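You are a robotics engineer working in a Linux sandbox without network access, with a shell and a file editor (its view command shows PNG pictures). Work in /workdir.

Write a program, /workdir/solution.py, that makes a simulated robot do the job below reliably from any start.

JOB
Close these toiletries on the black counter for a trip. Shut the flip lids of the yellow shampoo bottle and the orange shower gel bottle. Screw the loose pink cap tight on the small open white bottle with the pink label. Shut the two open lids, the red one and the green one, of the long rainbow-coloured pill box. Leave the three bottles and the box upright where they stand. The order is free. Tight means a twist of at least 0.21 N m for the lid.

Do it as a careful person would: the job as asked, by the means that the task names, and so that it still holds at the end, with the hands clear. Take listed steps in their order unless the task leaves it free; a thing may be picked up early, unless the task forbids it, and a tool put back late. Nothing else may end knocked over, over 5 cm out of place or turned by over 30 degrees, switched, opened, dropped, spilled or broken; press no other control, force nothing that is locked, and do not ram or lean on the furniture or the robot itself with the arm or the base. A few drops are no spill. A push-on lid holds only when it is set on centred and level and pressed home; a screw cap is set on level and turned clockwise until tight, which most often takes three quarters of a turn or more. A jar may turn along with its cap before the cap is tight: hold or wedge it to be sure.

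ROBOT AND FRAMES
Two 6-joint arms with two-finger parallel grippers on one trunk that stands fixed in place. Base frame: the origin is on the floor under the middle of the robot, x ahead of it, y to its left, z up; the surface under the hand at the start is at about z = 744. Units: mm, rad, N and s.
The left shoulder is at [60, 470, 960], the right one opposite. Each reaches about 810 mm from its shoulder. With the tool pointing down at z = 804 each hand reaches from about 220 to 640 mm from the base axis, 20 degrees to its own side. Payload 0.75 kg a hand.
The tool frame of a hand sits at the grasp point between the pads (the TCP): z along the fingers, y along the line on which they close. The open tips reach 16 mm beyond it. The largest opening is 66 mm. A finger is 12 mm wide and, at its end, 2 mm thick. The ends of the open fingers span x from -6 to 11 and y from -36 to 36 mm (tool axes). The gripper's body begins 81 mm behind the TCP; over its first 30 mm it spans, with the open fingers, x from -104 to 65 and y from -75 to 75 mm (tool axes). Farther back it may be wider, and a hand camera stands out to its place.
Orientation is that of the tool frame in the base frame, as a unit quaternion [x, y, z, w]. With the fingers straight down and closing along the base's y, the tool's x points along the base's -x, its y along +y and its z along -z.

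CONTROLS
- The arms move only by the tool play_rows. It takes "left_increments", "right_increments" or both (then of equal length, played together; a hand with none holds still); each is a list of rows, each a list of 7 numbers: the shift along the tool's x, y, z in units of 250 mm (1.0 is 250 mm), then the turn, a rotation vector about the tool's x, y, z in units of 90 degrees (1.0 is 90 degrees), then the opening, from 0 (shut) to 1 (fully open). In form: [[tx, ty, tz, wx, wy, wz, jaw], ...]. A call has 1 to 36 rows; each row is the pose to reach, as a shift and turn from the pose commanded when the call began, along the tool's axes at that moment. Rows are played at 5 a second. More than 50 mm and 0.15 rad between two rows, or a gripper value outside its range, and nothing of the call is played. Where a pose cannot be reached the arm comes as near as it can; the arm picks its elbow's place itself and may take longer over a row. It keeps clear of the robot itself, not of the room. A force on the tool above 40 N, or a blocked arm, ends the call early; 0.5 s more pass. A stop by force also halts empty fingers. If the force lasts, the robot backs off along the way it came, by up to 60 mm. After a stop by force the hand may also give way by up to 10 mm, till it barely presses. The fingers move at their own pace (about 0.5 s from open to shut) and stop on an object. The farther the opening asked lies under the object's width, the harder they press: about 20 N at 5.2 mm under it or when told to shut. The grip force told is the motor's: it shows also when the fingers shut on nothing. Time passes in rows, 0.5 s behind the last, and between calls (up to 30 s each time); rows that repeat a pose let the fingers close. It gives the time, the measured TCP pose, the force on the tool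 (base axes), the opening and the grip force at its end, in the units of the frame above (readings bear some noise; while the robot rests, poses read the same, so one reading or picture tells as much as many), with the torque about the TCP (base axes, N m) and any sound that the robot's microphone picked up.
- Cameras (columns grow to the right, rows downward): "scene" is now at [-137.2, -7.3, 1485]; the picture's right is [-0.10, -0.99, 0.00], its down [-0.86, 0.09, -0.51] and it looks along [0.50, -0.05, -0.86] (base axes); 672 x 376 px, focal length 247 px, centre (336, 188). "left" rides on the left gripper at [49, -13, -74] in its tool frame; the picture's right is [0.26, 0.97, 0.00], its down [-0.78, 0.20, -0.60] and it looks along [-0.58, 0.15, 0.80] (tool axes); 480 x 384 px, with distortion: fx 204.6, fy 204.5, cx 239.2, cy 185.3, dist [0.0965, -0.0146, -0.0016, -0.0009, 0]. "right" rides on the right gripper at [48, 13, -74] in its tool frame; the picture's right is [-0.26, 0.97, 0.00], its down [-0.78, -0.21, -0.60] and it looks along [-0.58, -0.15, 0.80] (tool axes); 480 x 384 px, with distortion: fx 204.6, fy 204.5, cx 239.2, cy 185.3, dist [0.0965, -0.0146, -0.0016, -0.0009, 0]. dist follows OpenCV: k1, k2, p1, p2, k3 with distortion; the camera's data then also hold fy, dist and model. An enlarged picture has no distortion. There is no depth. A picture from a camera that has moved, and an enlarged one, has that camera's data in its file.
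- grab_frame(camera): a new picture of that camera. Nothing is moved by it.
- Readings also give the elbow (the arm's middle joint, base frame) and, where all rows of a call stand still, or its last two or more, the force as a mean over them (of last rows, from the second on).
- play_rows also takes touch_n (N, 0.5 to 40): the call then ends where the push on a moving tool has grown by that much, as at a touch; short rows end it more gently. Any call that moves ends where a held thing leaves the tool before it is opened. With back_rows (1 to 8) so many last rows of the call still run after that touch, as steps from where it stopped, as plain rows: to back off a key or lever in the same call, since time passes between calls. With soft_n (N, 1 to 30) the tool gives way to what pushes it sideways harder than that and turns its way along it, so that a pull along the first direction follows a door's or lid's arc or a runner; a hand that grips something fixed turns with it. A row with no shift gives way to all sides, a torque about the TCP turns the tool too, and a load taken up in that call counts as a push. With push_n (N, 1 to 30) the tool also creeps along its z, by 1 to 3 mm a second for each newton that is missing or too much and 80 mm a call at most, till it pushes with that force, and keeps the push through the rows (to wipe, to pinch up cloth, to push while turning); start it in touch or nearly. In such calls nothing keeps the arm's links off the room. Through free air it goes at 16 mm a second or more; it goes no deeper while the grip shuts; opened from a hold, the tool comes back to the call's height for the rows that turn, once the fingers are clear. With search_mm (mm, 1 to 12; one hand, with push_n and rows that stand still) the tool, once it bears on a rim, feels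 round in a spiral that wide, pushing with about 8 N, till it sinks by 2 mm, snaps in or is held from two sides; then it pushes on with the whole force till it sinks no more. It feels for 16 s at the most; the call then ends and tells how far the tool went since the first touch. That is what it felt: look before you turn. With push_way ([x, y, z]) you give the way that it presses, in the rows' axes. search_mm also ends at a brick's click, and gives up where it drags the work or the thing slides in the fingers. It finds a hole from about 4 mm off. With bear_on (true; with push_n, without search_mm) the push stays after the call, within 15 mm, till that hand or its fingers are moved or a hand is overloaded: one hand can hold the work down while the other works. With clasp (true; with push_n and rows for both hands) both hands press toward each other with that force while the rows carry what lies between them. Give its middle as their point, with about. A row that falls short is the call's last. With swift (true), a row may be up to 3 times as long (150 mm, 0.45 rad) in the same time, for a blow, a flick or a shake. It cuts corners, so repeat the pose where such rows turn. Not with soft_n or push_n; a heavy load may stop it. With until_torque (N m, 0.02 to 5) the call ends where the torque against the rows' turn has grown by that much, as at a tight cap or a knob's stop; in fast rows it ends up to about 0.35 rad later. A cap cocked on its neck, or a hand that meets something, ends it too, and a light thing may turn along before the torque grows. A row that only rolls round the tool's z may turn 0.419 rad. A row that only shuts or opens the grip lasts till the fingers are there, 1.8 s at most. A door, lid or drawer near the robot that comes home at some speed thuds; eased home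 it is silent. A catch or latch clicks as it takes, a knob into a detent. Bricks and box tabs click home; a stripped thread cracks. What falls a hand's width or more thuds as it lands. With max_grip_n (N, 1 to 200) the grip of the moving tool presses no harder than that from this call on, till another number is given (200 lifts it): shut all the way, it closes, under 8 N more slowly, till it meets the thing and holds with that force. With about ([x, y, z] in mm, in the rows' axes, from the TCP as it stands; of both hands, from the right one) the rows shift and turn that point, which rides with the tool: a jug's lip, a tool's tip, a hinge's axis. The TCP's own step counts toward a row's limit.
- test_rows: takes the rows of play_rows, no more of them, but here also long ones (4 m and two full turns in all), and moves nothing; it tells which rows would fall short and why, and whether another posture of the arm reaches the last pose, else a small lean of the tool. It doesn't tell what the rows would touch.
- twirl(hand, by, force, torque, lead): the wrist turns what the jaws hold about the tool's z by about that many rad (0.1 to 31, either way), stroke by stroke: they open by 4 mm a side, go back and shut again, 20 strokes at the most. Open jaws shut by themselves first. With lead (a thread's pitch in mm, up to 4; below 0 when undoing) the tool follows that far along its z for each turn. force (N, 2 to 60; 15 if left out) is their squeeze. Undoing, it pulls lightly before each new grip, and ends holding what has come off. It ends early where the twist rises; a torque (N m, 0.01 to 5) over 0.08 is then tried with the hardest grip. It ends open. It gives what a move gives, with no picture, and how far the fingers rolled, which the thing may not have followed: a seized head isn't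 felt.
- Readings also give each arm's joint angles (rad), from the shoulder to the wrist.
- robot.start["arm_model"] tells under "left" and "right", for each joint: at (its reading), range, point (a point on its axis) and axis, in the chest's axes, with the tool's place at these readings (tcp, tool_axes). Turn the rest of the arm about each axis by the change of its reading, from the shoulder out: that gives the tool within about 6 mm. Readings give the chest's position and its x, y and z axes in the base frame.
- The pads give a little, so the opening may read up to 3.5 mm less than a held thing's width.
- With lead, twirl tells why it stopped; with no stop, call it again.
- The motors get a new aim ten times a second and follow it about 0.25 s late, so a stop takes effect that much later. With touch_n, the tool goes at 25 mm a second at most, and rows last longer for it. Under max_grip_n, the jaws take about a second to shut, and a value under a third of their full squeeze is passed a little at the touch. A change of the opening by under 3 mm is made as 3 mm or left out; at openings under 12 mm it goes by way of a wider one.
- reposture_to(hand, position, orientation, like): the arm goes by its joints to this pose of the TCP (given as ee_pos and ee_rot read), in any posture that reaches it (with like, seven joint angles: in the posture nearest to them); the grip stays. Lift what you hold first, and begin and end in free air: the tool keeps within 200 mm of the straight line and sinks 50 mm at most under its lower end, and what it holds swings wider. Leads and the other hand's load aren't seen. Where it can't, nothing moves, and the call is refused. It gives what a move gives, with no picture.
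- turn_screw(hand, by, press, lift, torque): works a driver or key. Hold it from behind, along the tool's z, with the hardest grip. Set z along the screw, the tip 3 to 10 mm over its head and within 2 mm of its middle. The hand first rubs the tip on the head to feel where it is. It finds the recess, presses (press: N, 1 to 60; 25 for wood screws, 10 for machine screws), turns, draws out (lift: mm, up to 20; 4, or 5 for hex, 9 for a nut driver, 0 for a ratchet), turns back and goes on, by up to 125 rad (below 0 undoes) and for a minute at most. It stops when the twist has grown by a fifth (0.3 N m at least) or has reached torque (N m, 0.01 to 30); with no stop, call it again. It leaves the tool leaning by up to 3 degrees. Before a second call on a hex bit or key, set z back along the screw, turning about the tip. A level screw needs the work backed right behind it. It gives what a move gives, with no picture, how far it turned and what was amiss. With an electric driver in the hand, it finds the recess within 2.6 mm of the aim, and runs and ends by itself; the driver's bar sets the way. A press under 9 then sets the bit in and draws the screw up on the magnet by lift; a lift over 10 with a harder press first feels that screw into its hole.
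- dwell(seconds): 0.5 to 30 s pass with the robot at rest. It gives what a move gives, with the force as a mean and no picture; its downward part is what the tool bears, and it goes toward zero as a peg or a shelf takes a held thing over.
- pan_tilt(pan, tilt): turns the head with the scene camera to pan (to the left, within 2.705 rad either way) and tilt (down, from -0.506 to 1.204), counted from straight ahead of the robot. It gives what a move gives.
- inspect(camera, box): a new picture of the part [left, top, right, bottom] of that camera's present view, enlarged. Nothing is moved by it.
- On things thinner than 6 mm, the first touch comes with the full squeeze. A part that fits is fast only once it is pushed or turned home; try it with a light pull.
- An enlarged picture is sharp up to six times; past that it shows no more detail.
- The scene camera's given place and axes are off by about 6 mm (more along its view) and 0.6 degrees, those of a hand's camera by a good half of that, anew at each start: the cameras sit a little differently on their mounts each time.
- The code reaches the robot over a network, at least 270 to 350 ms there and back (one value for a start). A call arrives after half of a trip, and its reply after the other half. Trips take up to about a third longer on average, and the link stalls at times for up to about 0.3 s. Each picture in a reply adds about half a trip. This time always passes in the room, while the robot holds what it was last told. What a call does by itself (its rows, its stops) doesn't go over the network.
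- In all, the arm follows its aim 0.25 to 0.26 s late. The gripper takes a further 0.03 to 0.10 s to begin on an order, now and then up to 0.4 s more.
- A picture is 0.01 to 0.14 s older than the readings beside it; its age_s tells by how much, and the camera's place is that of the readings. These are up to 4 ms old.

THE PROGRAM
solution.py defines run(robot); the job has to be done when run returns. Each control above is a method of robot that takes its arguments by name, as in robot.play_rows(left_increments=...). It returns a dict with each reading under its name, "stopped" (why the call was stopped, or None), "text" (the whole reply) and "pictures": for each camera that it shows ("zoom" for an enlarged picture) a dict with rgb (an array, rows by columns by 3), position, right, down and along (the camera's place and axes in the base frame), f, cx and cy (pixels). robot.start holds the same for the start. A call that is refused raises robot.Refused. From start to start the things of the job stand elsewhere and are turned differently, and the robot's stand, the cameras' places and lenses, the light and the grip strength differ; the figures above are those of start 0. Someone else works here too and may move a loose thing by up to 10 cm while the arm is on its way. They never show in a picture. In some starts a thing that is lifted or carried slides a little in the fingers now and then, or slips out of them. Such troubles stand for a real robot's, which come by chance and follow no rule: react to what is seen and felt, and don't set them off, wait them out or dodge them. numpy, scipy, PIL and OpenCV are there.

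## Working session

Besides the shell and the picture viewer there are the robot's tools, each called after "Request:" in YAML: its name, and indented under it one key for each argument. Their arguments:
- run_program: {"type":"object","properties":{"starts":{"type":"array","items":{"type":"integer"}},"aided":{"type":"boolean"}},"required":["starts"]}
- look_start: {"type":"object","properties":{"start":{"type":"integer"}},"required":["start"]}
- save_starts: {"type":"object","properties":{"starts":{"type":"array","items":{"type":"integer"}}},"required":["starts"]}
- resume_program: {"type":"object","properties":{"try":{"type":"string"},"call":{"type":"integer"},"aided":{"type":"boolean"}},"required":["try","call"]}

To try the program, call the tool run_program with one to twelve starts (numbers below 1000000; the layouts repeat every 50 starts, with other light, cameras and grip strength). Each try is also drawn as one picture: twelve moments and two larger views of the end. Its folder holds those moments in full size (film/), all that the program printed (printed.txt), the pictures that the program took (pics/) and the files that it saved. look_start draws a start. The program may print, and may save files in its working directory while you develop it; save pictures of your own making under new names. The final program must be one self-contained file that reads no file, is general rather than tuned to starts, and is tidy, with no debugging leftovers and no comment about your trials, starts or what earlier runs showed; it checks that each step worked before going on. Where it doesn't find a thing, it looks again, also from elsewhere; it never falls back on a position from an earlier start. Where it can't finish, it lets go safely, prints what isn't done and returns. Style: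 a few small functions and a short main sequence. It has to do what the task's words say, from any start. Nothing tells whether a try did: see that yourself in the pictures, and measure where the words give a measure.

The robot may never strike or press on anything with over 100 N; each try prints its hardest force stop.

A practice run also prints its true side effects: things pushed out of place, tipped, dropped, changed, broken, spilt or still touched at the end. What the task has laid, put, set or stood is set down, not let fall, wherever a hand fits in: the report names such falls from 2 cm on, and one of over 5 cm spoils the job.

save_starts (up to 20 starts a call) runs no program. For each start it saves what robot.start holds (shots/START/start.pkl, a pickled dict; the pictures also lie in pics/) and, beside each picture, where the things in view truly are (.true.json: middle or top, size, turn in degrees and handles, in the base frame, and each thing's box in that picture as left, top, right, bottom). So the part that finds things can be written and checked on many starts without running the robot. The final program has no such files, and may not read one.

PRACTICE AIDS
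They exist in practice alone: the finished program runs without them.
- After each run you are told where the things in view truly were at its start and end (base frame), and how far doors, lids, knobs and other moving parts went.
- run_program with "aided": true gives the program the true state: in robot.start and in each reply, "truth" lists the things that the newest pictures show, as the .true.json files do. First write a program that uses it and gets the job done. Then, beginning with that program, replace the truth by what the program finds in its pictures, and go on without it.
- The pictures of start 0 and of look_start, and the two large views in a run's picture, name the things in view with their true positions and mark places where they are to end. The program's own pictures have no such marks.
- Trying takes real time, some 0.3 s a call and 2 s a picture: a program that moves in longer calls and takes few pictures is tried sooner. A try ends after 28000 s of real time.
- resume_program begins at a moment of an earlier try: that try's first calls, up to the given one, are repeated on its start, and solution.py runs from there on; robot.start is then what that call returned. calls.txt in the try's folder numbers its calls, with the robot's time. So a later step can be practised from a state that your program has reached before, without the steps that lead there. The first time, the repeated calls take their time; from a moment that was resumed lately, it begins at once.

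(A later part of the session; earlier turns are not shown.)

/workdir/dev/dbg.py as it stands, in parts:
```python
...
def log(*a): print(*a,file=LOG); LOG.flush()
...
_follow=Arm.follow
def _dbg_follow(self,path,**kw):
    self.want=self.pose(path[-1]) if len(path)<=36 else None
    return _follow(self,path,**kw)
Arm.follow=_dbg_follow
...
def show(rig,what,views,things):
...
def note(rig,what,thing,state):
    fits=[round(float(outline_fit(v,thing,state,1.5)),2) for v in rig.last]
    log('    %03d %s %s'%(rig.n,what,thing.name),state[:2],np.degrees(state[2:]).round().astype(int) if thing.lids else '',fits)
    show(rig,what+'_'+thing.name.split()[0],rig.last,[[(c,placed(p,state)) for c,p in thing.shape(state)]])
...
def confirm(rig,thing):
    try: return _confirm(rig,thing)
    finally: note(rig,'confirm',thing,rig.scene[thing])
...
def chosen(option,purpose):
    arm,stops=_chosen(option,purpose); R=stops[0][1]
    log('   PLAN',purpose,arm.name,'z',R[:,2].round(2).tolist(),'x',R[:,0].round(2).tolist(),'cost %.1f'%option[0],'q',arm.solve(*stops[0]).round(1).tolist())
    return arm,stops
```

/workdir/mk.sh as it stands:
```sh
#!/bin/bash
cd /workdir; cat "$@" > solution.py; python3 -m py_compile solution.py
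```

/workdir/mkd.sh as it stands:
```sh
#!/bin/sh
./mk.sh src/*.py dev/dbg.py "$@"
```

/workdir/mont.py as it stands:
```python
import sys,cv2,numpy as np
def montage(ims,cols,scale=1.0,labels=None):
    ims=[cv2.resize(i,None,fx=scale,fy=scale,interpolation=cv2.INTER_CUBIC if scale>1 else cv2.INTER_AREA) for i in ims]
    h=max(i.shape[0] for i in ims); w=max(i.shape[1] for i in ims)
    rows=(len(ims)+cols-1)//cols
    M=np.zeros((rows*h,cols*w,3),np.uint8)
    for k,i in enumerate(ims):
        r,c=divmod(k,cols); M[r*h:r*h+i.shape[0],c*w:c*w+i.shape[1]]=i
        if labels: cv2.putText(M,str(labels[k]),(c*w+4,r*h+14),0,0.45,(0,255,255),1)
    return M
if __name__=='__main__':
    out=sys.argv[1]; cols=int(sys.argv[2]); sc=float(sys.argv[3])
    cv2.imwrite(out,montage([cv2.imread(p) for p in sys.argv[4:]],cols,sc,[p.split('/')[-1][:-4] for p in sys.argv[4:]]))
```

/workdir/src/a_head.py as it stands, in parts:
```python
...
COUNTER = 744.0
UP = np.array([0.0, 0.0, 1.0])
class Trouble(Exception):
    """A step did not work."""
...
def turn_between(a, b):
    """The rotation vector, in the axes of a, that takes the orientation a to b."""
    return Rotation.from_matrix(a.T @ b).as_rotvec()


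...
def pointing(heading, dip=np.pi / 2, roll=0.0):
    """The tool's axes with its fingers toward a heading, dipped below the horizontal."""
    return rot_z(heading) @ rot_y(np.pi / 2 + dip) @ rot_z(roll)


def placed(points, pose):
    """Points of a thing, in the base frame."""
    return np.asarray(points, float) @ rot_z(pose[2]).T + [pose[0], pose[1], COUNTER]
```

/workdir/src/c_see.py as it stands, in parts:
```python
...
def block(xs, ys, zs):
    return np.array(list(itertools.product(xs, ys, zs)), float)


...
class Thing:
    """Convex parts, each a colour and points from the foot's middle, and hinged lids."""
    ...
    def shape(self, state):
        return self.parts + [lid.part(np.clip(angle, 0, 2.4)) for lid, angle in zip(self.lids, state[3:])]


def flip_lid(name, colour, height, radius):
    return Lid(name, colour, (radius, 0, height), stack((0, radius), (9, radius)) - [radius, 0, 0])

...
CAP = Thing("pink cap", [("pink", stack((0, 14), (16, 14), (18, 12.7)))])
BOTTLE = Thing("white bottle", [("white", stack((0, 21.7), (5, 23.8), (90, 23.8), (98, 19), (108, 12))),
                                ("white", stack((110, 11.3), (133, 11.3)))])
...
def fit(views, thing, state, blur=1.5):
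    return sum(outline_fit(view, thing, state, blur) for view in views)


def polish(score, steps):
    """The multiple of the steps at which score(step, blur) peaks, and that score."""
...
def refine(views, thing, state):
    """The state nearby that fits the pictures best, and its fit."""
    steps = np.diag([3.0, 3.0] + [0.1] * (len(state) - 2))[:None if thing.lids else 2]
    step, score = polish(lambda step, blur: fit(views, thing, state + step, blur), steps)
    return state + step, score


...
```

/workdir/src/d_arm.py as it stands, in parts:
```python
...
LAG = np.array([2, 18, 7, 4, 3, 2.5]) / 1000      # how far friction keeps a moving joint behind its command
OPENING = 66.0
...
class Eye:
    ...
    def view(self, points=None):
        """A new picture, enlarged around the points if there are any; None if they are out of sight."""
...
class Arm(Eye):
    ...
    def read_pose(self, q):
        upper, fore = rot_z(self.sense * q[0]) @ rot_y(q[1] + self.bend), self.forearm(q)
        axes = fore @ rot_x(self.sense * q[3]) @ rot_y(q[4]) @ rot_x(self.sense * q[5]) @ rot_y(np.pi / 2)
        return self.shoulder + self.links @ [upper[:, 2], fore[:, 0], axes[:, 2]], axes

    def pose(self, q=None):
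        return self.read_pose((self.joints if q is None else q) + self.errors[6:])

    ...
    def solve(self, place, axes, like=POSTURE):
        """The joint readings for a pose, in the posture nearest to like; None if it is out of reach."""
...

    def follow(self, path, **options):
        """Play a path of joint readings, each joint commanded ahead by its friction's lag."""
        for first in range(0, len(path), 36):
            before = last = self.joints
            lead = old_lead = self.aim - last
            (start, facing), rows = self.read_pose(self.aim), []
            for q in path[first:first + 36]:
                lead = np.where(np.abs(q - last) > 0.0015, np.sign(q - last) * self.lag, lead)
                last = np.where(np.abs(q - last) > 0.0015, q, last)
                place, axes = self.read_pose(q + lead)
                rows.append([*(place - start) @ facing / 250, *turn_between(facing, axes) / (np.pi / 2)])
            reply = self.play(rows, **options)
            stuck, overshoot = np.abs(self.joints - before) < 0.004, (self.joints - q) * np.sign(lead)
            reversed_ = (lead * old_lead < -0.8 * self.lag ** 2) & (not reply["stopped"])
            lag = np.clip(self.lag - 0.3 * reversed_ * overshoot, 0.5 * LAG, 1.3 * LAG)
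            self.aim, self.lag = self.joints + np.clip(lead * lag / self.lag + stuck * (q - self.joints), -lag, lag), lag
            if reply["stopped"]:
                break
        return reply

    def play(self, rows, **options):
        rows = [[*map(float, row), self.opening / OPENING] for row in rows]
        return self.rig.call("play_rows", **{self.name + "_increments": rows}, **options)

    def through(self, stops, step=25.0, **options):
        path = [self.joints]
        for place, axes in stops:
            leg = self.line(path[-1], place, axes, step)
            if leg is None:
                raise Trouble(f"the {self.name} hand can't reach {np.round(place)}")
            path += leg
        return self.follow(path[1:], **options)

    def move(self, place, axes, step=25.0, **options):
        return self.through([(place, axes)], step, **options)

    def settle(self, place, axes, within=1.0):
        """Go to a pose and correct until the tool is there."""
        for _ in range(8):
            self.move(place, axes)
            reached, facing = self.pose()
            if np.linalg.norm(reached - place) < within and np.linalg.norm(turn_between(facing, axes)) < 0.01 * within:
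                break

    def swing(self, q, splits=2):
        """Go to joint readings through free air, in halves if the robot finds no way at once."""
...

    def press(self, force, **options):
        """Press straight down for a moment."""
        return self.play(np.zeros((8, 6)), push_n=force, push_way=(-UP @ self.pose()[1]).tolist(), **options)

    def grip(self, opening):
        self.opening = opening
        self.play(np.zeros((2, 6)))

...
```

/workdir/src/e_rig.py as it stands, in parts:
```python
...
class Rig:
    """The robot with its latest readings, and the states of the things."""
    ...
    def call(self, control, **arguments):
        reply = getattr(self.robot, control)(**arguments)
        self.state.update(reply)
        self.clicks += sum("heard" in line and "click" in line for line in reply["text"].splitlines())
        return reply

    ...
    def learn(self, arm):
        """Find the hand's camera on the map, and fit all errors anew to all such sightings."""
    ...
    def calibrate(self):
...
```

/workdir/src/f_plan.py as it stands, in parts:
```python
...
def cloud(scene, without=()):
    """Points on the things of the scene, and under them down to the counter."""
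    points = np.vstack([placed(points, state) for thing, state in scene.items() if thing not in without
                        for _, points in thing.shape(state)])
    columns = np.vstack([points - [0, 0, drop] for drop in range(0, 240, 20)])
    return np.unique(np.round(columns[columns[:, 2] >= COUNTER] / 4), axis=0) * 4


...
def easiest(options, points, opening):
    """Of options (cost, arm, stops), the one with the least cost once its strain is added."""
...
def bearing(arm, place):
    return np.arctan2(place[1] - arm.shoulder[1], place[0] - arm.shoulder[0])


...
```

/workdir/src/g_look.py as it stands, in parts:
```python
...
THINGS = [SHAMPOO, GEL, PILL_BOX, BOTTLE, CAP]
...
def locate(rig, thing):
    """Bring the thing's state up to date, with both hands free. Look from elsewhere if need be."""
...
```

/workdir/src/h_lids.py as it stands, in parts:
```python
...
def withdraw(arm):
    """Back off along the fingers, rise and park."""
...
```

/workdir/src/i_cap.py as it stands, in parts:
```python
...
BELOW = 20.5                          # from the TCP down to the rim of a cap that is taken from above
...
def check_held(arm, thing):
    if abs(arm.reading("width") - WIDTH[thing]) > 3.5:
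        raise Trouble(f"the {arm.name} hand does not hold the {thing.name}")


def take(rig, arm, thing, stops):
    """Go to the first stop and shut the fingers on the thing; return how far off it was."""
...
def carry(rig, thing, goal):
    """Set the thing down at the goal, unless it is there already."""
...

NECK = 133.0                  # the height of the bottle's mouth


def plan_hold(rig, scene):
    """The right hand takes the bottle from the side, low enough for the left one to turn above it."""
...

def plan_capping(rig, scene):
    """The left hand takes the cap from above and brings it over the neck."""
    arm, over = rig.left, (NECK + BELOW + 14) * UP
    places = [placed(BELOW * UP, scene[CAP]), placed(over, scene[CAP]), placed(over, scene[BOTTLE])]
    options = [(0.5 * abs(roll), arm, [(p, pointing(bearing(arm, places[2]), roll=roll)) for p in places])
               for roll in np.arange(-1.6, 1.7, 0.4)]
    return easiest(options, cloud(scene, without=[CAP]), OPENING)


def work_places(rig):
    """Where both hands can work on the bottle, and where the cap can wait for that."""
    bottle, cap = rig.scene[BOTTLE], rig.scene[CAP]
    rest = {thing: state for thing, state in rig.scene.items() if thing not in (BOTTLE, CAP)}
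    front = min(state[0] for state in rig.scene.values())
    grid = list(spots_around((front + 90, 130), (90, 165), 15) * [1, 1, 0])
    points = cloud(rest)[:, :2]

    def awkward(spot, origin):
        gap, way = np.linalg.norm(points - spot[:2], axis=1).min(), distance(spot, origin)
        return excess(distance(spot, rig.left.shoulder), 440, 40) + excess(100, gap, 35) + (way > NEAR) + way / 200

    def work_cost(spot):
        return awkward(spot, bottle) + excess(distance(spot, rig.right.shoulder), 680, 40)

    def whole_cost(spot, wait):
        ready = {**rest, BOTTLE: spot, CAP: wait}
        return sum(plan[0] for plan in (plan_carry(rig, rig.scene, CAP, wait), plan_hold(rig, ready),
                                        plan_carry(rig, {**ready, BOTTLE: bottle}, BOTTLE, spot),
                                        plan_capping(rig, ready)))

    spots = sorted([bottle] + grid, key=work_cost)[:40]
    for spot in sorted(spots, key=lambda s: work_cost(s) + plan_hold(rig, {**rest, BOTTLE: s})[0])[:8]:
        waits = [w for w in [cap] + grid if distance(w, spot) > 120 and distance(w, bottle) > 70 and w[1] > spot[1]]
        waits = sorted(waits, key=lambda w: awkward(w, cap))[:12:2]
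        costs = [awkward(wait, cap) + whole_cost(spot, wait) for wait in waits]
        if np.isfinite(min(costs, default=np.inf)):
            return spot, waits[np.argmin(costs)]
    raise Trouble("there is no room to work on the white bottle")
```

```bash
cd /workdir && cat > dev/an10.py <<'EOF'
import pickle,numpy as np
np.set_printoptions(suppress=True,linewidth=200,precision=2)
for r in ('018_start0','018_start59'):
    D=pickle.load(open(f'runs/{r}/data.pkl','rb'))
    for side in ('left','right'):
        d=[x for x in D if x['side']==side]
        off=np.array([x['cmd']-x['q'] for x in d])*1000
        tau=np.array([x['J']@np.append(x['F'],x['M']) for x in d])
        print(r,side)
        for j in range(6):
            A=np.column_stack([tau[:,j],np.ones(len(d))]); c=np.linalg.lstsq(A,off[:,j],rcond=None)[0]
            print('  j',j,'mrad/Nm',c,'res %.2f'%np.std(A@c-off[:,j]),'spread %.1f max %.1f'%(np.std(off[:,j]),np.abs(off[:,j]).max()),'taumax %.2f'%np.abs(tau[:,j]).max())
D=pickle.load(open('runs/018_start0/data.pkl','rb'))
for x in D[:18]:
    print(x['tag'],x['t'],(x['cmd']-x['q'])*1000,x['J']@np.append(x['F'],x['M']),x['P']-x['fk'],x['pos']-x['fk'])
EOF
python3 dev/an10.py
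```

```text
018_start0 left
  j 0 mrad/Nm [-3.51  0.66] res 2.26 spread 2.8 max 6.4 taumax 0.94
  j 1 mrad/Nm [ -2.1  -20.92] res 13.10 spread 13.7 max 48.3 taumax 5.59
  j 2 mrad/Nm [-2.02 -7.03] res 4.19 spread 8.4 max 20.2 taumax 6.39
  j 3 mrad/Nm [-13.06   3.06] res 5.89 spread 6.1 max 30.8 taumax 0.32
  j 4 mrad/Nm [ 0.52 -2.21] res 4.61 spread 4.7 max 13.6 taumax 4.50
  j 5 mrad/Nm [-31.38  -1.37] res 6.19 spread 6.3 max 27.5 taumax 0.08
018_start0 right
  j 0 mrad/Nm [-3.19 -0.  ] res 2.80 spread 3.1 max 6.8 taumax 0.93
  j 1 mrad/Nm [ -2.16 -24.48] res 12.65 spread 13.3 max 44.6 taumax 4.13
  j 2 mrad/Nm [-1.84 -5.61] res 3.58 spread 7.3 max 18.6 taumax 6.04
  j 3 mrad/Nm [2.39 2.17] res 5.93 spread 5.9 max 18.0 taumax 0.42
  j 4 mrad/Nm [ 0.8  -2.44] res 3.62 spread 4.0 max 11.4 taumax 3.94
  j 5 mrad/Nm [-69.29  -0.17] res 5.84 spread 6.3 max 15.5 taumax 0.07
018_start59 left
  j 0 mrad/Nm [-2.26 -0.63] res 2.31 spread 2.6 max 5.1 taumax 1.30
  j 1 mrad/Nm [ -2.23 -21.82] res 13.04 spread 13.6 max 47.2 taumax 4.68
  j 2 mrad/Nm [-1.73 -6.38] res 3.81 spread 7.3 max 18.5 taumax 6.16
  j 3 mrad/Nm [ 2.27 -1.57] res 11.02 spread 11.0 max 33.0 taumax 0.58
  j 4 mrad/Nm [-0.02 -2.14] res 4.31 spread 4.3 max 15.3 taumax 4.34
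  j 5 mrad/Nm [-94.14   0.98] res 10.25 spread 11.0 max 32.9 taumax 0.10
018_start59 right
  j 0 mrad/Nm [-5.53  0.4 ] res 2.16 spread 3.3 max 6.6 taumax 1.00
  j 1 mrad/Nm [ -3.45 -22.83] res 13.26 spread 14.8 max 48.6 taumax 4.63
  j 2 mrad/Nm [-2.07 -5.44] res 3.97 spread 7.6 max 22.3 taumax 5.80
  j 3 mrad/Nm [5.56 3.46] res 5.65 spread 5.7 max 15.1 taumax 0.28
  j 4 mrad/Nm [ 0.72 -3.84] res 4.32 spread 4.5 max 17.7 taumax 4.15
  j 5 mrad/Nm [25.73 -0.74] res 6.45 spread 6.5 max 16.9 taumax 0.10
swing 9.6 [  5.12   0.29 -16.67  -2.01   4.18   8.12] [-0.28  1.9   6.02 -0.08  3.63 -0.02] [ 0.42 -3.23  4.86] [-0.38 -0.53 -0.34]
move 10.7 [ 3.26 -6.89  1.82  0.75 -6.43  3.34] [-0.54 -1.65 -0.64 -0.15  0.58 -0.02] [-0.83 -1.49  2.57] [-0.42 -0.28  0.17]
move 11.8 [ -0.6  -35.05   4.27  -4.4   -1.6   -2.44] [-0.09 -1.45 -5.54  0.05 -3.41  0.03] [-0.86  2.57 14.39] [-0.51 -0.41  0.61]
move 12.8 [  2.3   -2.51 -12.95   0.64   1.86   2.64] [-0.38  1.96  6.   -0.02  3.67 -0.03] [ 0.56 -2.31  5.04] [-0.3  -0.37 -0.47]
move 14.0 [ -4.96 -18.57   5.93   7.81  -9.52  -7.52] [ 0.85 -1.45 -2.58  0.26 -1.09  0.03] [0.17 0.83 6.67] [-0.48 -0.44  0.46]
move 15.1 [ -1.71 -38.47   4.66  -2.6   -4.02  -3.92] [ 0.26 -1.26 -5.65  0.14 -3.68  0.05] [-0.85  2.75 15.98] [0.06 0.06 0.55]
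dwell 17.1 [ -1.71 -36.47   2.66  -2.6   -4.02  -3.92] [ 0.29 -0.76 -4.58  0.18 -3.2   0.07] [-0.49  2.37 15.67] [0.22 0.08 0.04]
dwell 22.9 [  0.29 -34.47  -0.34  -2.6   -4.02  -3.92] [ 0.32 -0.08 -2.72  0.18 -2.05  0.03] [-0.62  1.21 15.66] [-0.02 -0.48  0.22]
dwell 38.8 [  0.29 -29.47  -2.34  -2.6   -2.02  -3.92] [ 0.15  0.62 -0.99  0.06 -1.1   0.01] [-0.42  0.99 14.  ] [-0.11  0.2   0.16]
move 39.9 [  2.74  -9.2  -12.7   -2.29   0.81   0.51] [0.53 2.23 5.99 0.19 3.54 0.03] [ 0.63 -1.79  8.02] [-0.28 -0.42  0.28]
move 41.0 [-1.18 -4.2  -4.21  6.89 -5.6  -8.66] [-0.45  0.19  2.97 -0.29  2.52  0.04] [ 0.57 -1.78  3.24] [-0.52 -0.46  0.05]
move 42.2 [ -1.92 -22.28   7.89   0.2   -4.02  -2.07] [ 0.36 -1.92 -3.65  0.26 -2.03  0.08] [-0.95  2.15  7.72] [-0.53 -0.38  0.59]
move 43.2 [ -1.38 -48.28   8.85  -4.23  -8.55   2.62] [ 0.12 -0.73 -6.39  0.2  -4.5   0.06] [-0.99  3.04 18.84] [-0.04 -0.06 -0.22]
move 44.3 [ -3.72 -27.69 -10.25   2.08  -9.18   3.25] [ 0.48  2.93  4.28  0.22  2.08 -0.04] [ 2.66 -0.86 15.53] [-0.09 -0.24  0.17]
dwell 46.3 [ -2.72 -27.69  -8.25   2.08  -8.18   3.25] [ 0.68  1.9   2.27  0.32  1.01 -0.  ] [ 1.9  -0.73 14.94] [ 0.05 -0.22  0.28]
dwell 52.2 [ -2.72 -25.69  -5.25   2.08  -6.18   3.25] [ 0.15  1.08  0.66 -0.02  0.1  -0.05] [ 1.22 -0.06 13.15] [ 0.27  0.15 -0.3 ]
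dwell 68.2 [ -0.72 -23.69  -3.25   2.08  -4.18   3.25] [-0.06  0.18 -0.08 -0.04 -0.09 -0.03] [ 0.07 -0.19 11.66] [-0.19 -0.08 -0.3 ]
swing 71.4 [  2.76  -4.19   4.24  -1.46 -13.59   5.75] [ 0.06 -2.88 -2.63  0.17 -0.73  0.04] [-2.96 -0.44  3.16] [-0.06 -0.14  0.06]
```

```bash
cd /workdir && cat > dev/an10.py <<'EOF'
import pickle,numpy as np
np.set_printoptions(suppress=True,linewidth=200,precision=2)
for r in ('018_start0','018_start59'):
    D=pickle.load(open(f'runs/{r}/data.pkl','rb'))
    for side in ('left','right'):
      for k in range(3):
        d=[x for x in D if x['side']==side][17*k+1:17*k+17]
        off=np.array([x['cmd']-x['q'] for x in d])*1000
        tau=np.array([x['J']@np.append(x['F'],x['M']) for x in d])
        out=[]
        for j in range(6):
            A=np.column_stack([tau[:,j],np.ones(len(d))]); c=np.linalg.lstsq(A,off[:,j],rcond=None)[0]
            out.append('%6.1f %5.1f (%4.1f/%4.1f)'%(*c,np.std(A@c-off[:,j]),np.std(off[:,j])))
        print(r[-3:],side[0],k,' |'.join(out))
D=pickle.load(open('runs/018_start0/data.pkl','rb'))
for x in D[17:34]:
    print(x['tag'],x['t'],(x['cmd']-x['q'])*1000,x['F'],x['M'],x['P']-x['fk'])
EOF
python3 dev/an10.py
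```

```text
rt0 l 0   -3.4  -0.3 ( 1.8/ 2.2) |   2.2 -24.7 (12.4/12.8) |  -1.6  -2.5 ( 2.4/ 6.9) |  -5.5   0.7 ( 3.4/ 3.5) |   0.3  -4.5 ( 3.2/ 3.2) | -64.1   0.1 ( 3.2/ 4.0)
rt0 l 1   -1.1   1.2 ( 2.3/ 2.4) |  -5.6 -15.6 ( 4.0/13.2) |  -3.4  -6.5 ( 2.2/ 6.0) | -73.4   3.3 ( 7.1/ 8.2) |   2.8  -4.6 ( 3.3/ 3.6) |   5.3  -5.2 ( 7.5/ 7.5)
rt0 l 2   -4.5   1.1 ( 2.0/ 3.0) |   2.1 -28.3 (10.5/11.1) |  -1.8  -9.6 ( 2.4/ 7.7) |  10.6   1.6 ( 3.3/ 3.5) |   1.1   2.1 ( 3.1/ 4.0) | -57.7   0.5 ( 5.0/ 5.4)
rt0 r 0   -3.9  -0.8 ( 2.8/ 3.2) |   0.3 -24.0 (15.6/15.6) |  -2.2  -6.6 ( 3.5/ 9.2) |   2.6   1.2 ( 2.6/ 2.6) |   1.3  -1.5 ( 3.7/ 5.0) | -90.1   1.6 ( 2.8/ 4.4)
rt0 r 1   -1.8   1.7 ( 1.8/ 2.1) |  -5.8 -19.5 ( 3.3/12.2) |  -2.8  -4.6 ( 3.2/ 5.1) |   2.9   4.3 ( 9.1/ 9.1) |  -0.3  -4.3 ( 3.1/ 3.1) | -65.5  -0.5 ( 8.1/ 8.4)
rt0 r 2   -5.7  -0.9 ( 2.1/ 2.6) |   4.0 -27.7 ( 8.7/10.0) |  -1.5  -6.0 ( 2.7/ 6.3) |   4.1   1.1 ( 3.2/ 3.2) |   0.7  -1.5 ( 3.1/ 3.4) | -61.8  -1.4 ( 5.1/ 5.4)
t59 l 0   -3.2  -0.2 ( 2.0/ 2.3) |   2.2 -24.9 (12.0/12.4) |  -1.5  -5.9 ( 5.0/ 7.5) |  -2.6   0.6 ( 2.6/ 2.6) |  -0.0  -1.7 ( 4.1/ 4.1) | -46.3  -1.0 ( 2.4/ 2.7)
t59 l 1   -2.9  -2.0 ( 2.4/ 2.9) |  -6.0 -17.2 ( 4.4/12.6) |  -3.4  -3.1 ( 2.9/ 6.2) | -22.3  -6.2 (18.5/18.6) |   3.4  -6.0 ( 3.3/ 3.6) | -83.5   3.7 (17.3/17.9)
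t59 l 2   -2.3   0.0 ( 2.1/ 2.4) |   3.3 -29.9 (11.3/12.1) |  -1.8  -7.4 ( 1.5/ 7.2) |   3.8   0.5 ( 2.5/ 2.6) |   0.6   0.7 ( 1.7/ 2.2) | -42.8  -0.5 ( 3.0/ 3.3)
t59 r 0   -7.4   0.1 ( 2.0/ 3.2) |  -1.3 -22.5 (16.6/16.7) |  -2.0  -6.0 ( 3.8/ 8.1) |   8.1   2.0 ( 2.5/ 2.7) |   1.0  -2.4 ( 3.5/ 4.2) | -57.6   2.1 ( 3.5/ 4.0)
t59 r 1   -4.9   1.4 ( 1.3/ 3.0) |  -5.6 -19.7 ( 3.5/13.9) |  -4.2  -4.9 ( 3.5/ 6.1) |  78.3   4.7 ( 6.1/ 7.6) |   0.0  -6.6 ( 4.6/ 4.6) |  76.1  -1.9 ( 7.8/ 8.7)
t59 r 2    0.5  -2.1 ( 2.2/ 2.2) |   1.6 -27.4 (11.6/11.7) |  -2.0  -6.3 ( 2.4/ 6.6) | -14.0   4.9 ( 4.2/ 4.5) |   0.8  -2.9 ( 1.9/ 2.4) | -13.3  -1.7 ( 3.3/ 3.4)
swing 71.4 [  2.76  -4.19   4.24  -1.46 -13.59   5.75] [ 0.8 -2.4  5.5] [0.29 0.14 0.16] [-2.96 -0.44  3.16]
move 72.4 [  4.03  -1.78 -20.16   3.66   3.6   -2.35] [-7.7 17.7 -0.7] [-0.27 -0.14 -0.1 ] [-0.75 -3.2  10.09]
move 73.6 [ -0.23  -3.02 -16.06  10.7   -7.62  -6.7 ] [-5.9 13.9  2.4] [0.32 0.11 0.07] [ 1.34 -1.8  11.16]
move 74.7 [  3.73  -2.23 -16.07   1.36  -9.06   0.15] [-6.7 17.3 -1.1] [-0.12 -0.08 -0.09] [-1.41 -3.22 10.82]
move 75.8 [ -1.78  -3.33 -15.95   4.5   -9.23   0.74] [-8.7 15.8  1.5] [0.3  0.14 0.11] [ 1.89 -1.46 11.55]
move 76.9 [ -0.4   -4.85 -14.89   2.47  -4.11  -3.7 ] [-9.2 17.4 -1.7] [-0.29 -0.05 -0.08] [ 0.89 -1.32 11.08]
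dwell 78.9 [ -0.4   -4.85 -13.89   2.47  -4.11  -3.7 ] [-6.3 14.2 -0.5] [-0.26 -0.08 -0.08] [ 0.82 -1.2  10.61]
dwell 84.7 [-0.4  -6.85 -9.89  2.47 -5.11 -3.7 ] [-4.1  8.6  0.9] [-0.15 -0.05 -0.08] [ 0.41 -0.57 10.22]
dwell 100.6 [ 1.6  -9.85 -6.89  2.47 -5.11 -3.7 ] [-1.9  4.1  1.3] [-0.03  0.01 -0.04] [-1.12 -0.53 10.78]
move 101.7 [ -3.23 -16.42  -3.68  -3.08  -3.04   5.02] [-0.2  1.7  1.6] [-0.09 -0.07 -0.05] [ 0.93  1.9  13.07]
move 102.8 [  3.45 -39.36   1.47  -0.98  -2.68   3.21] [  9.2 -15.3  -2. ] [-0.08 -0.09 -0.05] [-4.21  2.51 25.52]
move 103.9 [  6.43 -26.69 -17.75  30.85  -2.96 -27.49] [-2.8  7.1 -6. ] [-0.25 -0.15 -0.11] [-2.22 -1.17 26.83]
move 105.0 [  0.58 -46.55 -19.23   4.69   4.1   -1.  ] [-0.7  1.8 -9.2] [-0.28 -0.07  0.  ] [-1.05  2.1  38.88]
move 106.2 [  2.1  -21.93 -19.34   4.67  -1.52  -4.6 ] [-5.3 10.4 -3.4] [-0.31 -0.07 -0.05] [-0.98 -0.76 24.04]
dwell 108.2 [  2.1  -21.93 -16.34  13.67  -2.52 -11.6 ] [-4.9  9.1 -3.8] [-0.3  -0.08 -0.05] [-0.78 -0.25 22.92]
dwell 114.1 [  2.1  -19.93 -10.34  15.67  -4.52 -11.6 ] [-3.8  4.8 -2.5] [-0.19 -0.07 -0.05] [-1.06  0.28 19.17]
dwell 130.0 [  2.1  -19.93  -7.34  15.67  -4.52 -11.6 ] [-0.5 -0.1 -1.9] [-0.09 -0.03  0.01] [-1.25  0.65 17.74]
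```

```bash
cd /workdir && ls runs/017_start59/*.jpg | tail -n 22 | xargs -n1 basename | tr '\n' ' '; rm -f tmp/m.png; python3 mont.py tmp/m.png 1 0.8 runs/017_start59/v_191* runs/017_start59/v_194* runs/017_start59/v_198*; cat dev/vw.py
```

```text
v_118_sight_white.jpg v_121_confirm_white.jpg v_127_confirm_white.jpg v_146_sight_white.jpg v_149_confirm_white.jpg v_155_confirm_white.jpg v_169_confirm_pink.jpg v_175_confirm_pink.jpg v_191_confirm_white.jpg v_194_inhand.jpg v_198_over.jpg v_202_touch.jpg v_206_press.jpg v_213_stroke.jpg v_223_stroke.jpg v_233_stroke.jpg v_243_stroke.jpg v_253_stroke.jpg v_258_more.jpg v_263_more.jpg v_268_more.jpg v_273_more.jpg import os,pickle,sys,glob,time; os.chdir('/workdir/tmp')
for f in sorted(glob.glob('/workdir/src/*.py'))+['/workdir/dev/lay.py']: exec(open(f).read())
sys.path.insert(0,'/workdir'); from mont import montage
np.set_printoptions(suppress=True,linewidth=220,precision=2)
def mkview(d):
    v=View.__new__(View); v.__dict__.update(d); v.tints={}; return v
def draw(v,things):
    im=np.ascontiguousarray(v.rgb[:,:,::-1])
    for thing,state in things:
        for c,p in thing.shape(state):
            cv2.polylines(im,[np.int32(cv2.convexHull(np.float32(v.project(placed(p,state))))*16)],True,(0,255,0),1,cv2.LINE_AA,4)
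    return im
```

View /workdir/tmp/m.png

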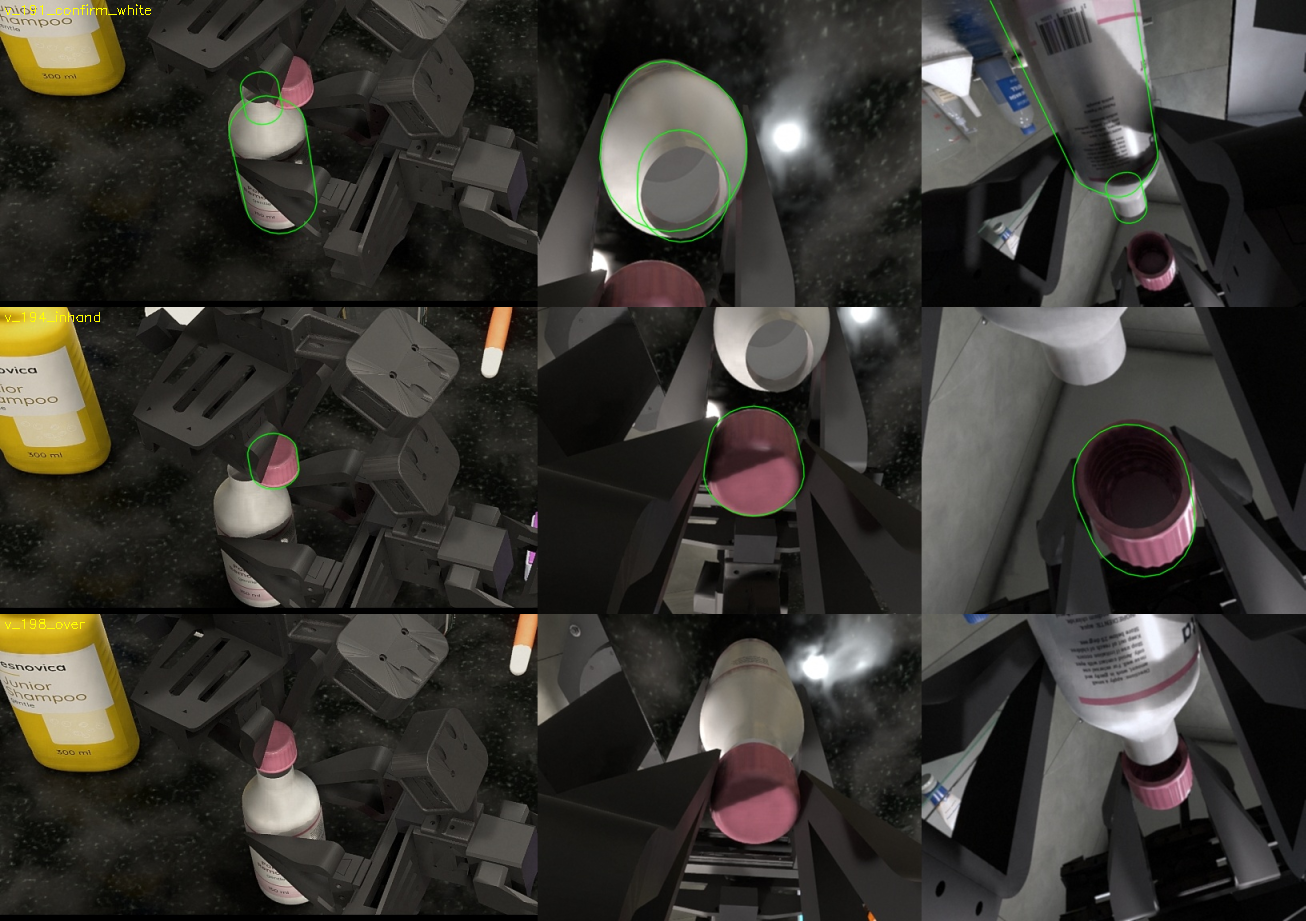

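```bash
cd /workdir && python3 - <<'EOF'
import re
p='src/d_arm.py'; s=open(p).read()
old=s[s.index('    def follow(self'):s.index('    def play(self')]
new='''    def row(self, q):
        """The row that takes the command from where it is to these joint readings."""
        (start, facing), (place, axes) = self.read_pose(self.aim), self.read_pose(q)
        return [*(place - start) @ facing / 250, *turn_between(facing, axes) / (np.pi / 2)]

    def follow(self, path):
        """Play a path of joint readings, each joint commanded ahead by its friction's lag."""
        for first in range(0, len(path), 36):
            before = last = self.joints
            lead = old_lead = self.aim - last
            rows = []
            for q in path[first:first + 36]:
                moving = np.abs(q - last) > 0.0015
                lead, last = np.where(moving, np.sign(q - last) * self.lag, lead), np.where(moving, q, last)
                rows.append(self.row(q + lead))
            stopped = self.play(rows)["stopped"]
            if stopped:
                self.aim = self.joints
                raise Trouble(f"the {self.name} hand was stopped: {stopped}")
            stuck, overshoot = np.abs(self.joints - before) < 0.004, (self.joints - q) * np.sign(lead)
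            turned_back = lead * old_lead < -0.8 * self.lag ** 2
            lag = np.clip(self.lag - 0.3 * turned_back * overshoot, 0.5 * LAG, 1.3 * LAG)
            self.aim = self.joints + np.clip(lead * lag / self.lag + stuck * (q - self.joints), -lag, lag)
            self.lag = lag

    def rest(self, push=0.0):
        """Command the present pose, or one push mm lower, so that the arm does not creep on."""
        place, axes = self.pose()
        aim = self.solve(place - push * UP, axes, self.joints)
        aim = self.joints if aim is None else aim
        self.play([self.row(aim)])
        self.aim = aim

'''
s=s.replace(old,new)
s=s.replace('''    def through(self, stops, step=25.0, **options):''','''    def through(self, stops, step=25.0):''')
s=s.replace('''        return self.follow(path[1:], **options)

    def move(self, place, axes, step=25.0, **options):
        return self.through([(place, axes)], step, **options)
''','''        self.follow(path[1:])

    def move(self, place, axes, step=25.0):
        self.through([(place, axes)], step)
''')
s=s.replace('''0.01 * within:
                break
''','''0.01 * within:
                break
        self.rest()
''')
s=s.replace('''    def press(self, force, **options):
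        """Press straight down for a moment."""
        return self.play(np.zeros((8, 6)), push_n=force, push_way=(-UP @ self.pose()[1]).tolist(), **options)
''','''    def press(self, force):
        """Press straight down for a moment."""
        self.play(np.zeros((8, 6)), push_n=force, push_way=(-UP @ self.pose()[1]).tolist())
''')
open(p,'w').write(s)

p='src/c_see.py'; s=open(p).read()
s=s.replace('''for lid, angle in zip(self.lids, state[3:])]
''','''for lid, angle in zip(self.lids, state[3:])]

    def raised(self, height):
        return Thing(self.name, [(colour, points + height * UP) for colour, points in self.parts])
''')
open(p,'w').write(s)

p='src/i_cap.py'; s=open(p).read()
old=s[s.index('def plan_capping'):s.index('def work_places')]
new='''def plan_capping(rig, scene):
    """The left hand takes the cap from above and brings it over the neck, with its wrist wound back."""
    arm, over = rig.left, (NECK + BELOW + 14) * UP
    heading = bearing(arm, scene[BOTTLE])
    last = placed(over, scene[BOTTLE]), pointing(heading, roll=-STROKE / 2)
    options = [(0.2 * abs(roll), arm, [(placed(height, scene[CAP]), pointing(heading, roll=roll))
                                       for height in (BELOW * UP, over)] + [last])
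               for roll in np.arange(-STROKE / 2, 0.3, 0.37)]
    return easiest(options, cloud(scene, without=[CAP]), OPENING)


'''
s=s.replace(old,new)
s=s.replace('''NECK = 133.0                  # the height of the bottle's mouth
''','''NECK = 133.0                  # the height of the bottle's mouth
SEAT = 122.0                  # the height of the cap's rim when it rests on the thread
STROKE = 5.5                  # as far as the wrist turns in one go
''')
s+='''

def cap_near(rig, guess):
    """Where the middle of the cap's rim is, off the counter near the guess, and the fit."""
    views = rig.views(guess + block((-35, 35), (-35, 35), (-25, 45)))

    def score(step, blur):
        x, y, z = guess + step
        return fit(views, CAP.raised(z - COUNTER), (x, y, 0), blur)

    step, best = polish(score, 2 * np.eye(3))
    return guess + step, best
'''
open(p,'w').write(s)
EOF
cat >> dev/dbg.py <<'EOF'
_cap_near=cap_near
def cap_near(rig,guess):
    p,s=_cap_near(rig,guess); t=CAP.raised(p[2]-COUNTER); st=np.array([p[0],p[1],0])
    log('    cap_near off',p-guess); note(rig,'air',t,st); return p,s
EOF
cat > dev/e8.py <<'EOF'
def run(robot):
    rig=Rig(robot); rig.calibrate()
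    for thing in THINGS: locate(rig,thing)
    spot,wait=work_places(rig); log('work',spot,wait)
    carry(rig,CAP,wait); carry(rig,BOTTLE,spot)
    spot,cap=rig.scene[BOTTLE],rig.scene[CAP]
    holder,hold=chosen(plan_hold(rig,rig.scene),'hold'); arm,stops=chosen(plan_capping(rig,rig.scene),'cap')
    take(rig,holder,BOTTLE,hold); holder.rest(3); log('holder says',holder.pose()[0],'bottle',rig.scene[BOTTLE])
    shift=take(rig,arm,CAP,stops); over,axes=stops[2]
    aside=over-25*axes[:,0]
    arm.through([(stops[1][0]+shift,stops[1][1]),(aside,axes)]); arm.settle(aside,axes,within=3); check_held(arm,CAP)
    rig.learn(arm); confirm(rig,BOTTLE); spot=rig.scene[BOTTLE]; log('holder says',holder.pose()[0],'bottle',rig.scene[BOTTLE])
    for v in rig.last: log('   single',refine([v],BOTTLE,spot))
    rim,s=cap_near(rig,arm.pose()[0]-BELOW*UP); hang=arm.pose()[0]-rim
    arm.settle(placed((NECK+5)*UP,spot)+hang,axes,within=0.8); peek(rig,'over',spot); log('lags',arm.lag*1000,holder.lag*1000)
    arm.move(placed((SEAT-1)*UP,spot)+hang,axes,step=2); cap_near(rig,placed(SEAT*UP,spot))
    arm.rest(5); total=0
    for k in range(8):
        d,st=arm.roll(STROKE/8,0.05,until_torque=0.12); total+=d; rig.head.view()
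        if st: break
    log('total',total); peek(rig,'stroke',spot)
    for j in range(16):
        d,st=arm.roll(0.05,0.03); r=rig.call('dwell',seconds=0.5); rig.head.view()
    arm.grip(OPENING); peek(rig,'free',spot); log('holder says',holder.pose()[0])
    withdraw(arm)
    holder.grip(OPENING); withdraw(holder); locate(rig,BOTTLE); cap_near(rig,placed(SEAT*UP,rig.scene[BOTTLE]))
EOF
sed -i 's/def _dbg_follow(self,path,\*\*kw):/def _dbg_follow(self,path):/; s/return _follow(self,path,\*\*kw)/return _follow(self,path)/' dev/dbg.py; ./mkd.sh dev/e8.py
```

```text
(no output)
```

Request:
run_program:
  starts: [59]
  aided: true

```text
start 59: the program crashed; ended at 319 s after 198 calls; force stops 0; side effects: nail remover was pushed out of place; nail remover is still touched; nail remover/cap is still touched; picture: runs/019_start59/film.png
truly, at the start (base frame, mm): junior shampoo bottle flip lid middle [460.0, 290.0, 958.0], turned to 50.0 degrees (shut 0.0, open 150.0); shower gel bottle flip lid middle [440.0, -170.0, 938.0], turned to 50.0 degrees (shut 0.0, open 150.0); polish remover bottle middle [496.0, 69.0, 810.0], turned -105.0 degrees; flip middle [323.0, -216.0, 789.0], turned to 80.0 degrees (shut 0.0, open 125.0); flip middle [334.0, -138.0, 789.0], turned to 80.0 degrees (shut 0.0, open 125.0); shower gel bottle middle [430.0, -170.0, 832.0], turned -90.0 degrees; flip middle [357.0, -115.0, 768.0], turned to -0.0 degrees (shut 0.0, open 125.0); flip middle [360.0, -90.0, 768.0], turned to -0.0 degrees (shut 0.0, open 125.0); flip middle [349.0, -167.0, 768.0], turned to -0.0 degrees (shut 0.0, open 125.0); lid middle [340.0, 90.0, 753.0], turned -90.0 degrees; flip middle [364.0, -64.0, 768.0], turned to -0.0 degrees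 (shut 0.0, open 125.0); flip middle [345.0, -193.0, 768.0], turned to -0.0 degrees (shut 0.0, open 125.0); pill box middle [352.0, -141.0, 755.0], turned 82.0 degrees; junior shampoo bottle middle [450.0, 290.0, 841.0], turned -90.0 degrees; tumbler middle [590.0, 60.0, 790.0], turned -90.0 degrees
truly, at the end (base frame, mm): shower gel bottle flip lid middle [440.0, -170.0, 938.0], turned to 50.0 degrees (shut 0.0, open 150.0); polish remover bottle middle [343.0, 129.0, 811.0], turned -105.0 degrees; flip middle [323.0, -216.0, 789.0], turned to 80.0 degrees (shut 0.0, open 125.0); lid middle [342.0, 129.0, 892.0], turned 59.0 degrees; junior shampoo bottle middle [450.0, 290.0, 841.0], turned -90.0 degrees; flip middle [364.0, -64.0, 768.0], turned to -0.0 degrees (shut 0.0, open 125.0); tumbler middle [590.0, 60.0, 790.0], turned -90.0 degrees; funnel middle [600.0, 220.0, 783.0], turned 70.0 degrees; pill box middle [352.0, -141.0, 755.0], turned 82.0 degrees; top vanity unit drawer middle [508.0, 265.0, 632.0], slid to 0.0 (shut 0.0, open 415.0); shower gel bottle middle [430.0, -170.0, 832.0], turned -90.0 degrees; toothbrush middle [620.0, -40.0, 752.0], turned -10.0 degrees; rubber basin plug middle [685.0, 145.0, 763.0], turned -70.0 degrees; sponge middle [580.0, -140.0, 760.0]; second vanity unit drawer middle [508.0, 265.0, 508.0], slid to 0.0 (shut 0.0, open 415.0); clear spare bottle middle [580.0, 450.0, 805.0], turned -82.0 degrees
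truly, parts that move: junior shampoo bottle flip lid turns from 0 (shut) to 150 (open) degrees: 50 at the start, 50 to 50 on the way, 50 at the end; shower gel bottle flip lid turns from 0 (shut) to 150 (open) degrees: 50 at the start, 50 to 50 on the way, 50 at the end; flip turns from 0 (shut) to 125 (open) degrees: 80 at the start, 80 to 80 on the way, 80 at the end; flip turns from 0 (shut) to 125 (open) degrees: 80 at the start, 80 to 80 on the way, 80 at the end; flip turns from 0 (shut) to 125 (open) degrees: -0 at the start, -0 to -0 on the way, -0 at the end; flip turns from 0 (shut) to 125 (open) degrees: -0 at the start, -0 to -0 on the way, -0 at the end; flip turns from 0 (shut) to 125 (open) degrees: -0 at the start, -0 to -0 on the way, -0 at the end; flip turns from 0 (shut) to 125 (open) degrees: -0 at the start, -0 to -0 on the way, -0 at the end
Traceback (most recent call last):
  File "solution.py", line 1046, in run
    arm.settle(placed((NECK+5)*UP,spot)+hang,axes,within=0.8); peek(rig,'over',spot); log('lags',arm.lag*1000,holder.lag*1000)
                                                               ^^^^
NameError: name 'peek' is not defined
```

```bash
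cd /workdir && cat >> dev/dbg.py <<'EOF'
def peek(rig,what,spot):
    v=rig.views(placed(block((-35,35),(-35,35),(95,165)),spot)); show(rig,what,v,[])
EOF
./mkd.sh dev/e8.py; awk '/PLAN hold/{f=1} f' runs/019_start59/log.txt | cut -c1-170 | tail -n 42
```

```text
    156 confirm white bottle [343.  128.9]  [0.41, 0.37, 0.01]
#157 267.1 play_4 r [338.1 117.6 819.1] err [-1.1 -0.1 -0.1] 0.4 tilt 84.2 F [ -6.7 -14.1   9.2] Mz -0.02 w 65.9 g 0.0 q6 0.12   
#158 268.2 play_1 r [342.8 129.2 817.7] err [-0.2  0.3 -0.3] 0.1 tilt 84.2 F [ -5.8 -14.7   9. ] Mz 0.16 w 65.9 g 0.0 q6 0.12   
#159 269.3 play_1 r [343.1 129.9 817.9]  tilt 84.3 F [-1.8 -3.9  2.3] Mz 0.02 w 65.9 g 0.0 q6 0.12   
#160 271.3 play_2 r [342.6 130.1 817.5]  tilt 84.2 F [-1.  -1.7 -0.2] Mz -0.01 w 42.9 g 25.8 q6 0.12   
#161 272.4 play_1 r [342.6 130.1 817.5]  tilt 84.2 F [ -6.8 -14.2   5.5] Mz 0.04 w 42.9 g 25.9 q6 0.12   
holder says [342.6 130.1 817.5] bottle [343.  128.9   0. ]
#162 274.3 repos l [ 340.3  268.5 1036.4]  tilt 1.0 F [-11.3   8.1  -7.2] Mz -0.02 w 65.6 g 0.0 q6 -0.08   
   TRUTH polish remover bottle [342.0, 128.0, 811.0, -105.0, 0] 
    165 confirm pink cap [340.6 264.4]  [0.25, 0.79, 0.03]
#166 278.6 play_9 l [341.1 265.  815.9] err [0.5 0.5 1.4] 0.5 tilt 0.4 F [ 3.5 -1.4  6.6] Mz 0.03 w 65.6 g 0.0 q6 -0.05   
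   TRUTH polish remover bottle [343.0, 129.0, 811.0, -105.0, 0] 
   learn left tcp shift [-0.6 -0.2 -1.4] rms 0.26 0.7s
    171 confirm pink cap [342.8 265.9]  [0.52, 0.81, 0.01]
#172 285.7 play_4 l [344. 266. 775.] err [ 1.2  0.  -1.5] 0.1 tilt 0.1 F [ 2.1 -3.4  6.2] Mz -0.08 w 65.6 g 0.1 q6 -0.07   
#173 286.7 play_1 l [344.4 266.5 764.2] err [ 1.6  0.6 -0.3] 0.2 tilt 0.1 F [ 2.4 -2.5  6.7] Mz -0.03 w 65.6 g 0.0 q6 -0.07   
#174 287.9 play_1 l [343.  264.9 767.2] err [ 0.3 -1.   2.7] 0.5 tilt 0.5 F [  9.8  -4.7 -11. ] Mz -0.01 w 65.6 g 0.1 q6 -0.07   
#175 289.0 play_1 l [344.2 264.1 765.3] err [ 1.5 -1.8  0.8] 0.3 tilt 0.3 F [-10.    8.    4.3] Mz 0.06 w 65.6 g 0.0 q6 -0.07   
#176 290.0 play_1 l [341.7 267.4 763. ] err [-1.   1.5 -1.5] 0.4 tilt 0.3 F [ 3.8 -1.9  5.1] Mz 0.04 w 65.6 g 0.1 q6 -0.07   
#177 291.1 play_1 l [340.5 266.3 764.4] err [-2.2  0.4 -0.1] 0.4 tilt 0.3 F [-1.2  0.5 -8.8] Mz -0.08 w 65.6 g 0.1 q6 -0.08   
#178 292.1 play_1 l [344.8 264.8 765.3] err [ 2.  -1.1  0.8] 0.4 tilt 0.3 F [-9.7  7.2  4.6] Mz 0.05 w 65.6 g 0.1 q6 -0.07   
#179 293.3 play_1 l [341.9 266.6 763.2] err [-0.9  0.7 -1.3] 0.5 tilt 0.4 F [ 1.6 -0.8  3.7] Mz 0.1 w 65.6 g 0.1 q6 -0.06   
#180 294.4 play_1 l [342.3 264.9 765.4] err [-0.5 -1.   0.9] 0.3 tilt 0.3 F [11.5 -8.2 -7.5] Mz 0.0 w 65.6 g 0.1 q6 -0.07   
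#181 295.5 play_1 l [342.7 264.1 766.1]  tilt 0.6 F [-2.2  0.5 -3.4] Mz -0.03 w 65.6 g 0.0 q6 -0.07   
#182 297.0 play_2 l [342.8 264.4 766.5]  tilt 0.5 F [-3.9  1.9 -0.1] Mz -0.04 w 26.6 g 26.2 q6 -0.08   
#183 304.2 play_32 l [336.6 153.8 910. ] err [ 0.9  0.8 -1.5] 0.5 tilt 0.4 F [-10.9  13.3  -1.9] Mz -0.01 w 26.6 g 26.2 q6 2.75   
#184 305.3 play_1 l [334.7 151.4 911.7] err [-1.  -1.6  0.2] 0.2 tilt 0.2 F [ 1.6 -2.8 -8.5] Mz 0.0 w 26.6 g 25.4 q6 2.75   
#185 306.3 play_1 l [334.7 151.3 912.5]  tilt 0.2 F [ 0.3 -0.1 -1.9] Mz 0.03 w 26.6 g 26.0 q6 2.75   
   TRUTH lid [333.0, 150.0, 900.0, 59.0, 1] 
   learn left tcp shift [-0.4  0.4  0.9] rms 0.22 0.6s
    190 confirm white bottle [344.8 129.7]  [0.35, 0.39, 0.03]
holder says [343.  131.6 817.9] bottle [344.8 129.7   0. ]
   single (array([345.3, 130.1,   0. ]), np.float64(0.35854582330016016))
   single (array([345. , 129.3,   0. ]), np.float64(0.40319649471920793))
   single (array([342.8, 130.7,   0. ]), np.float64(0.08497940441416287))
    cap_near off [ 0.9 -1.1 -2.6]
    193 air pink cap [335.2 150.6]  [0.26, 0.59, 0.02]
#194 314.6 play_1 l [342.2 131.8 906.3] err [-1.7  1.   1.2] 0.3 tilt 0.2 F [-11.2  12.8  -0.8] Mz 0.0 w 26.6 g 25.5 q6 2.77   
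#195 315.7 play_1 l [345.3 129.9 905.1] err [ 1.4 -1.   0. ] 0.2 tilt 0.2 F [-11.5  13.8  -2.1] Mz 0.01 w 26.6 g 26.1 q6 2.77   
#196 316.8 play_1 l [343.6 131.3 903.1] err [-0.3  0.5 -1.9] 0.2 tilt 0.1 F [ 13.4 -16.   -1.6] Mz -0.05 w 26.6 g 26.0 q6 2.77   
#197 317.9 play_1 l [343.6 131.6 904.9] err [-0.3  0.7 -0.2] 0.2 tilt 0.2 F [-1.1 -1.  -8.9] Mz 0.04 w 26.6 g 25.4 q6 2.77   
#198 319.1 play_1 l [343.9 130.9 905.2]  tilt 0.3 F [ 6.2 -9.2  1.9] Mz -0.02 w 26.6 g 25.9 q6 2.77   
```

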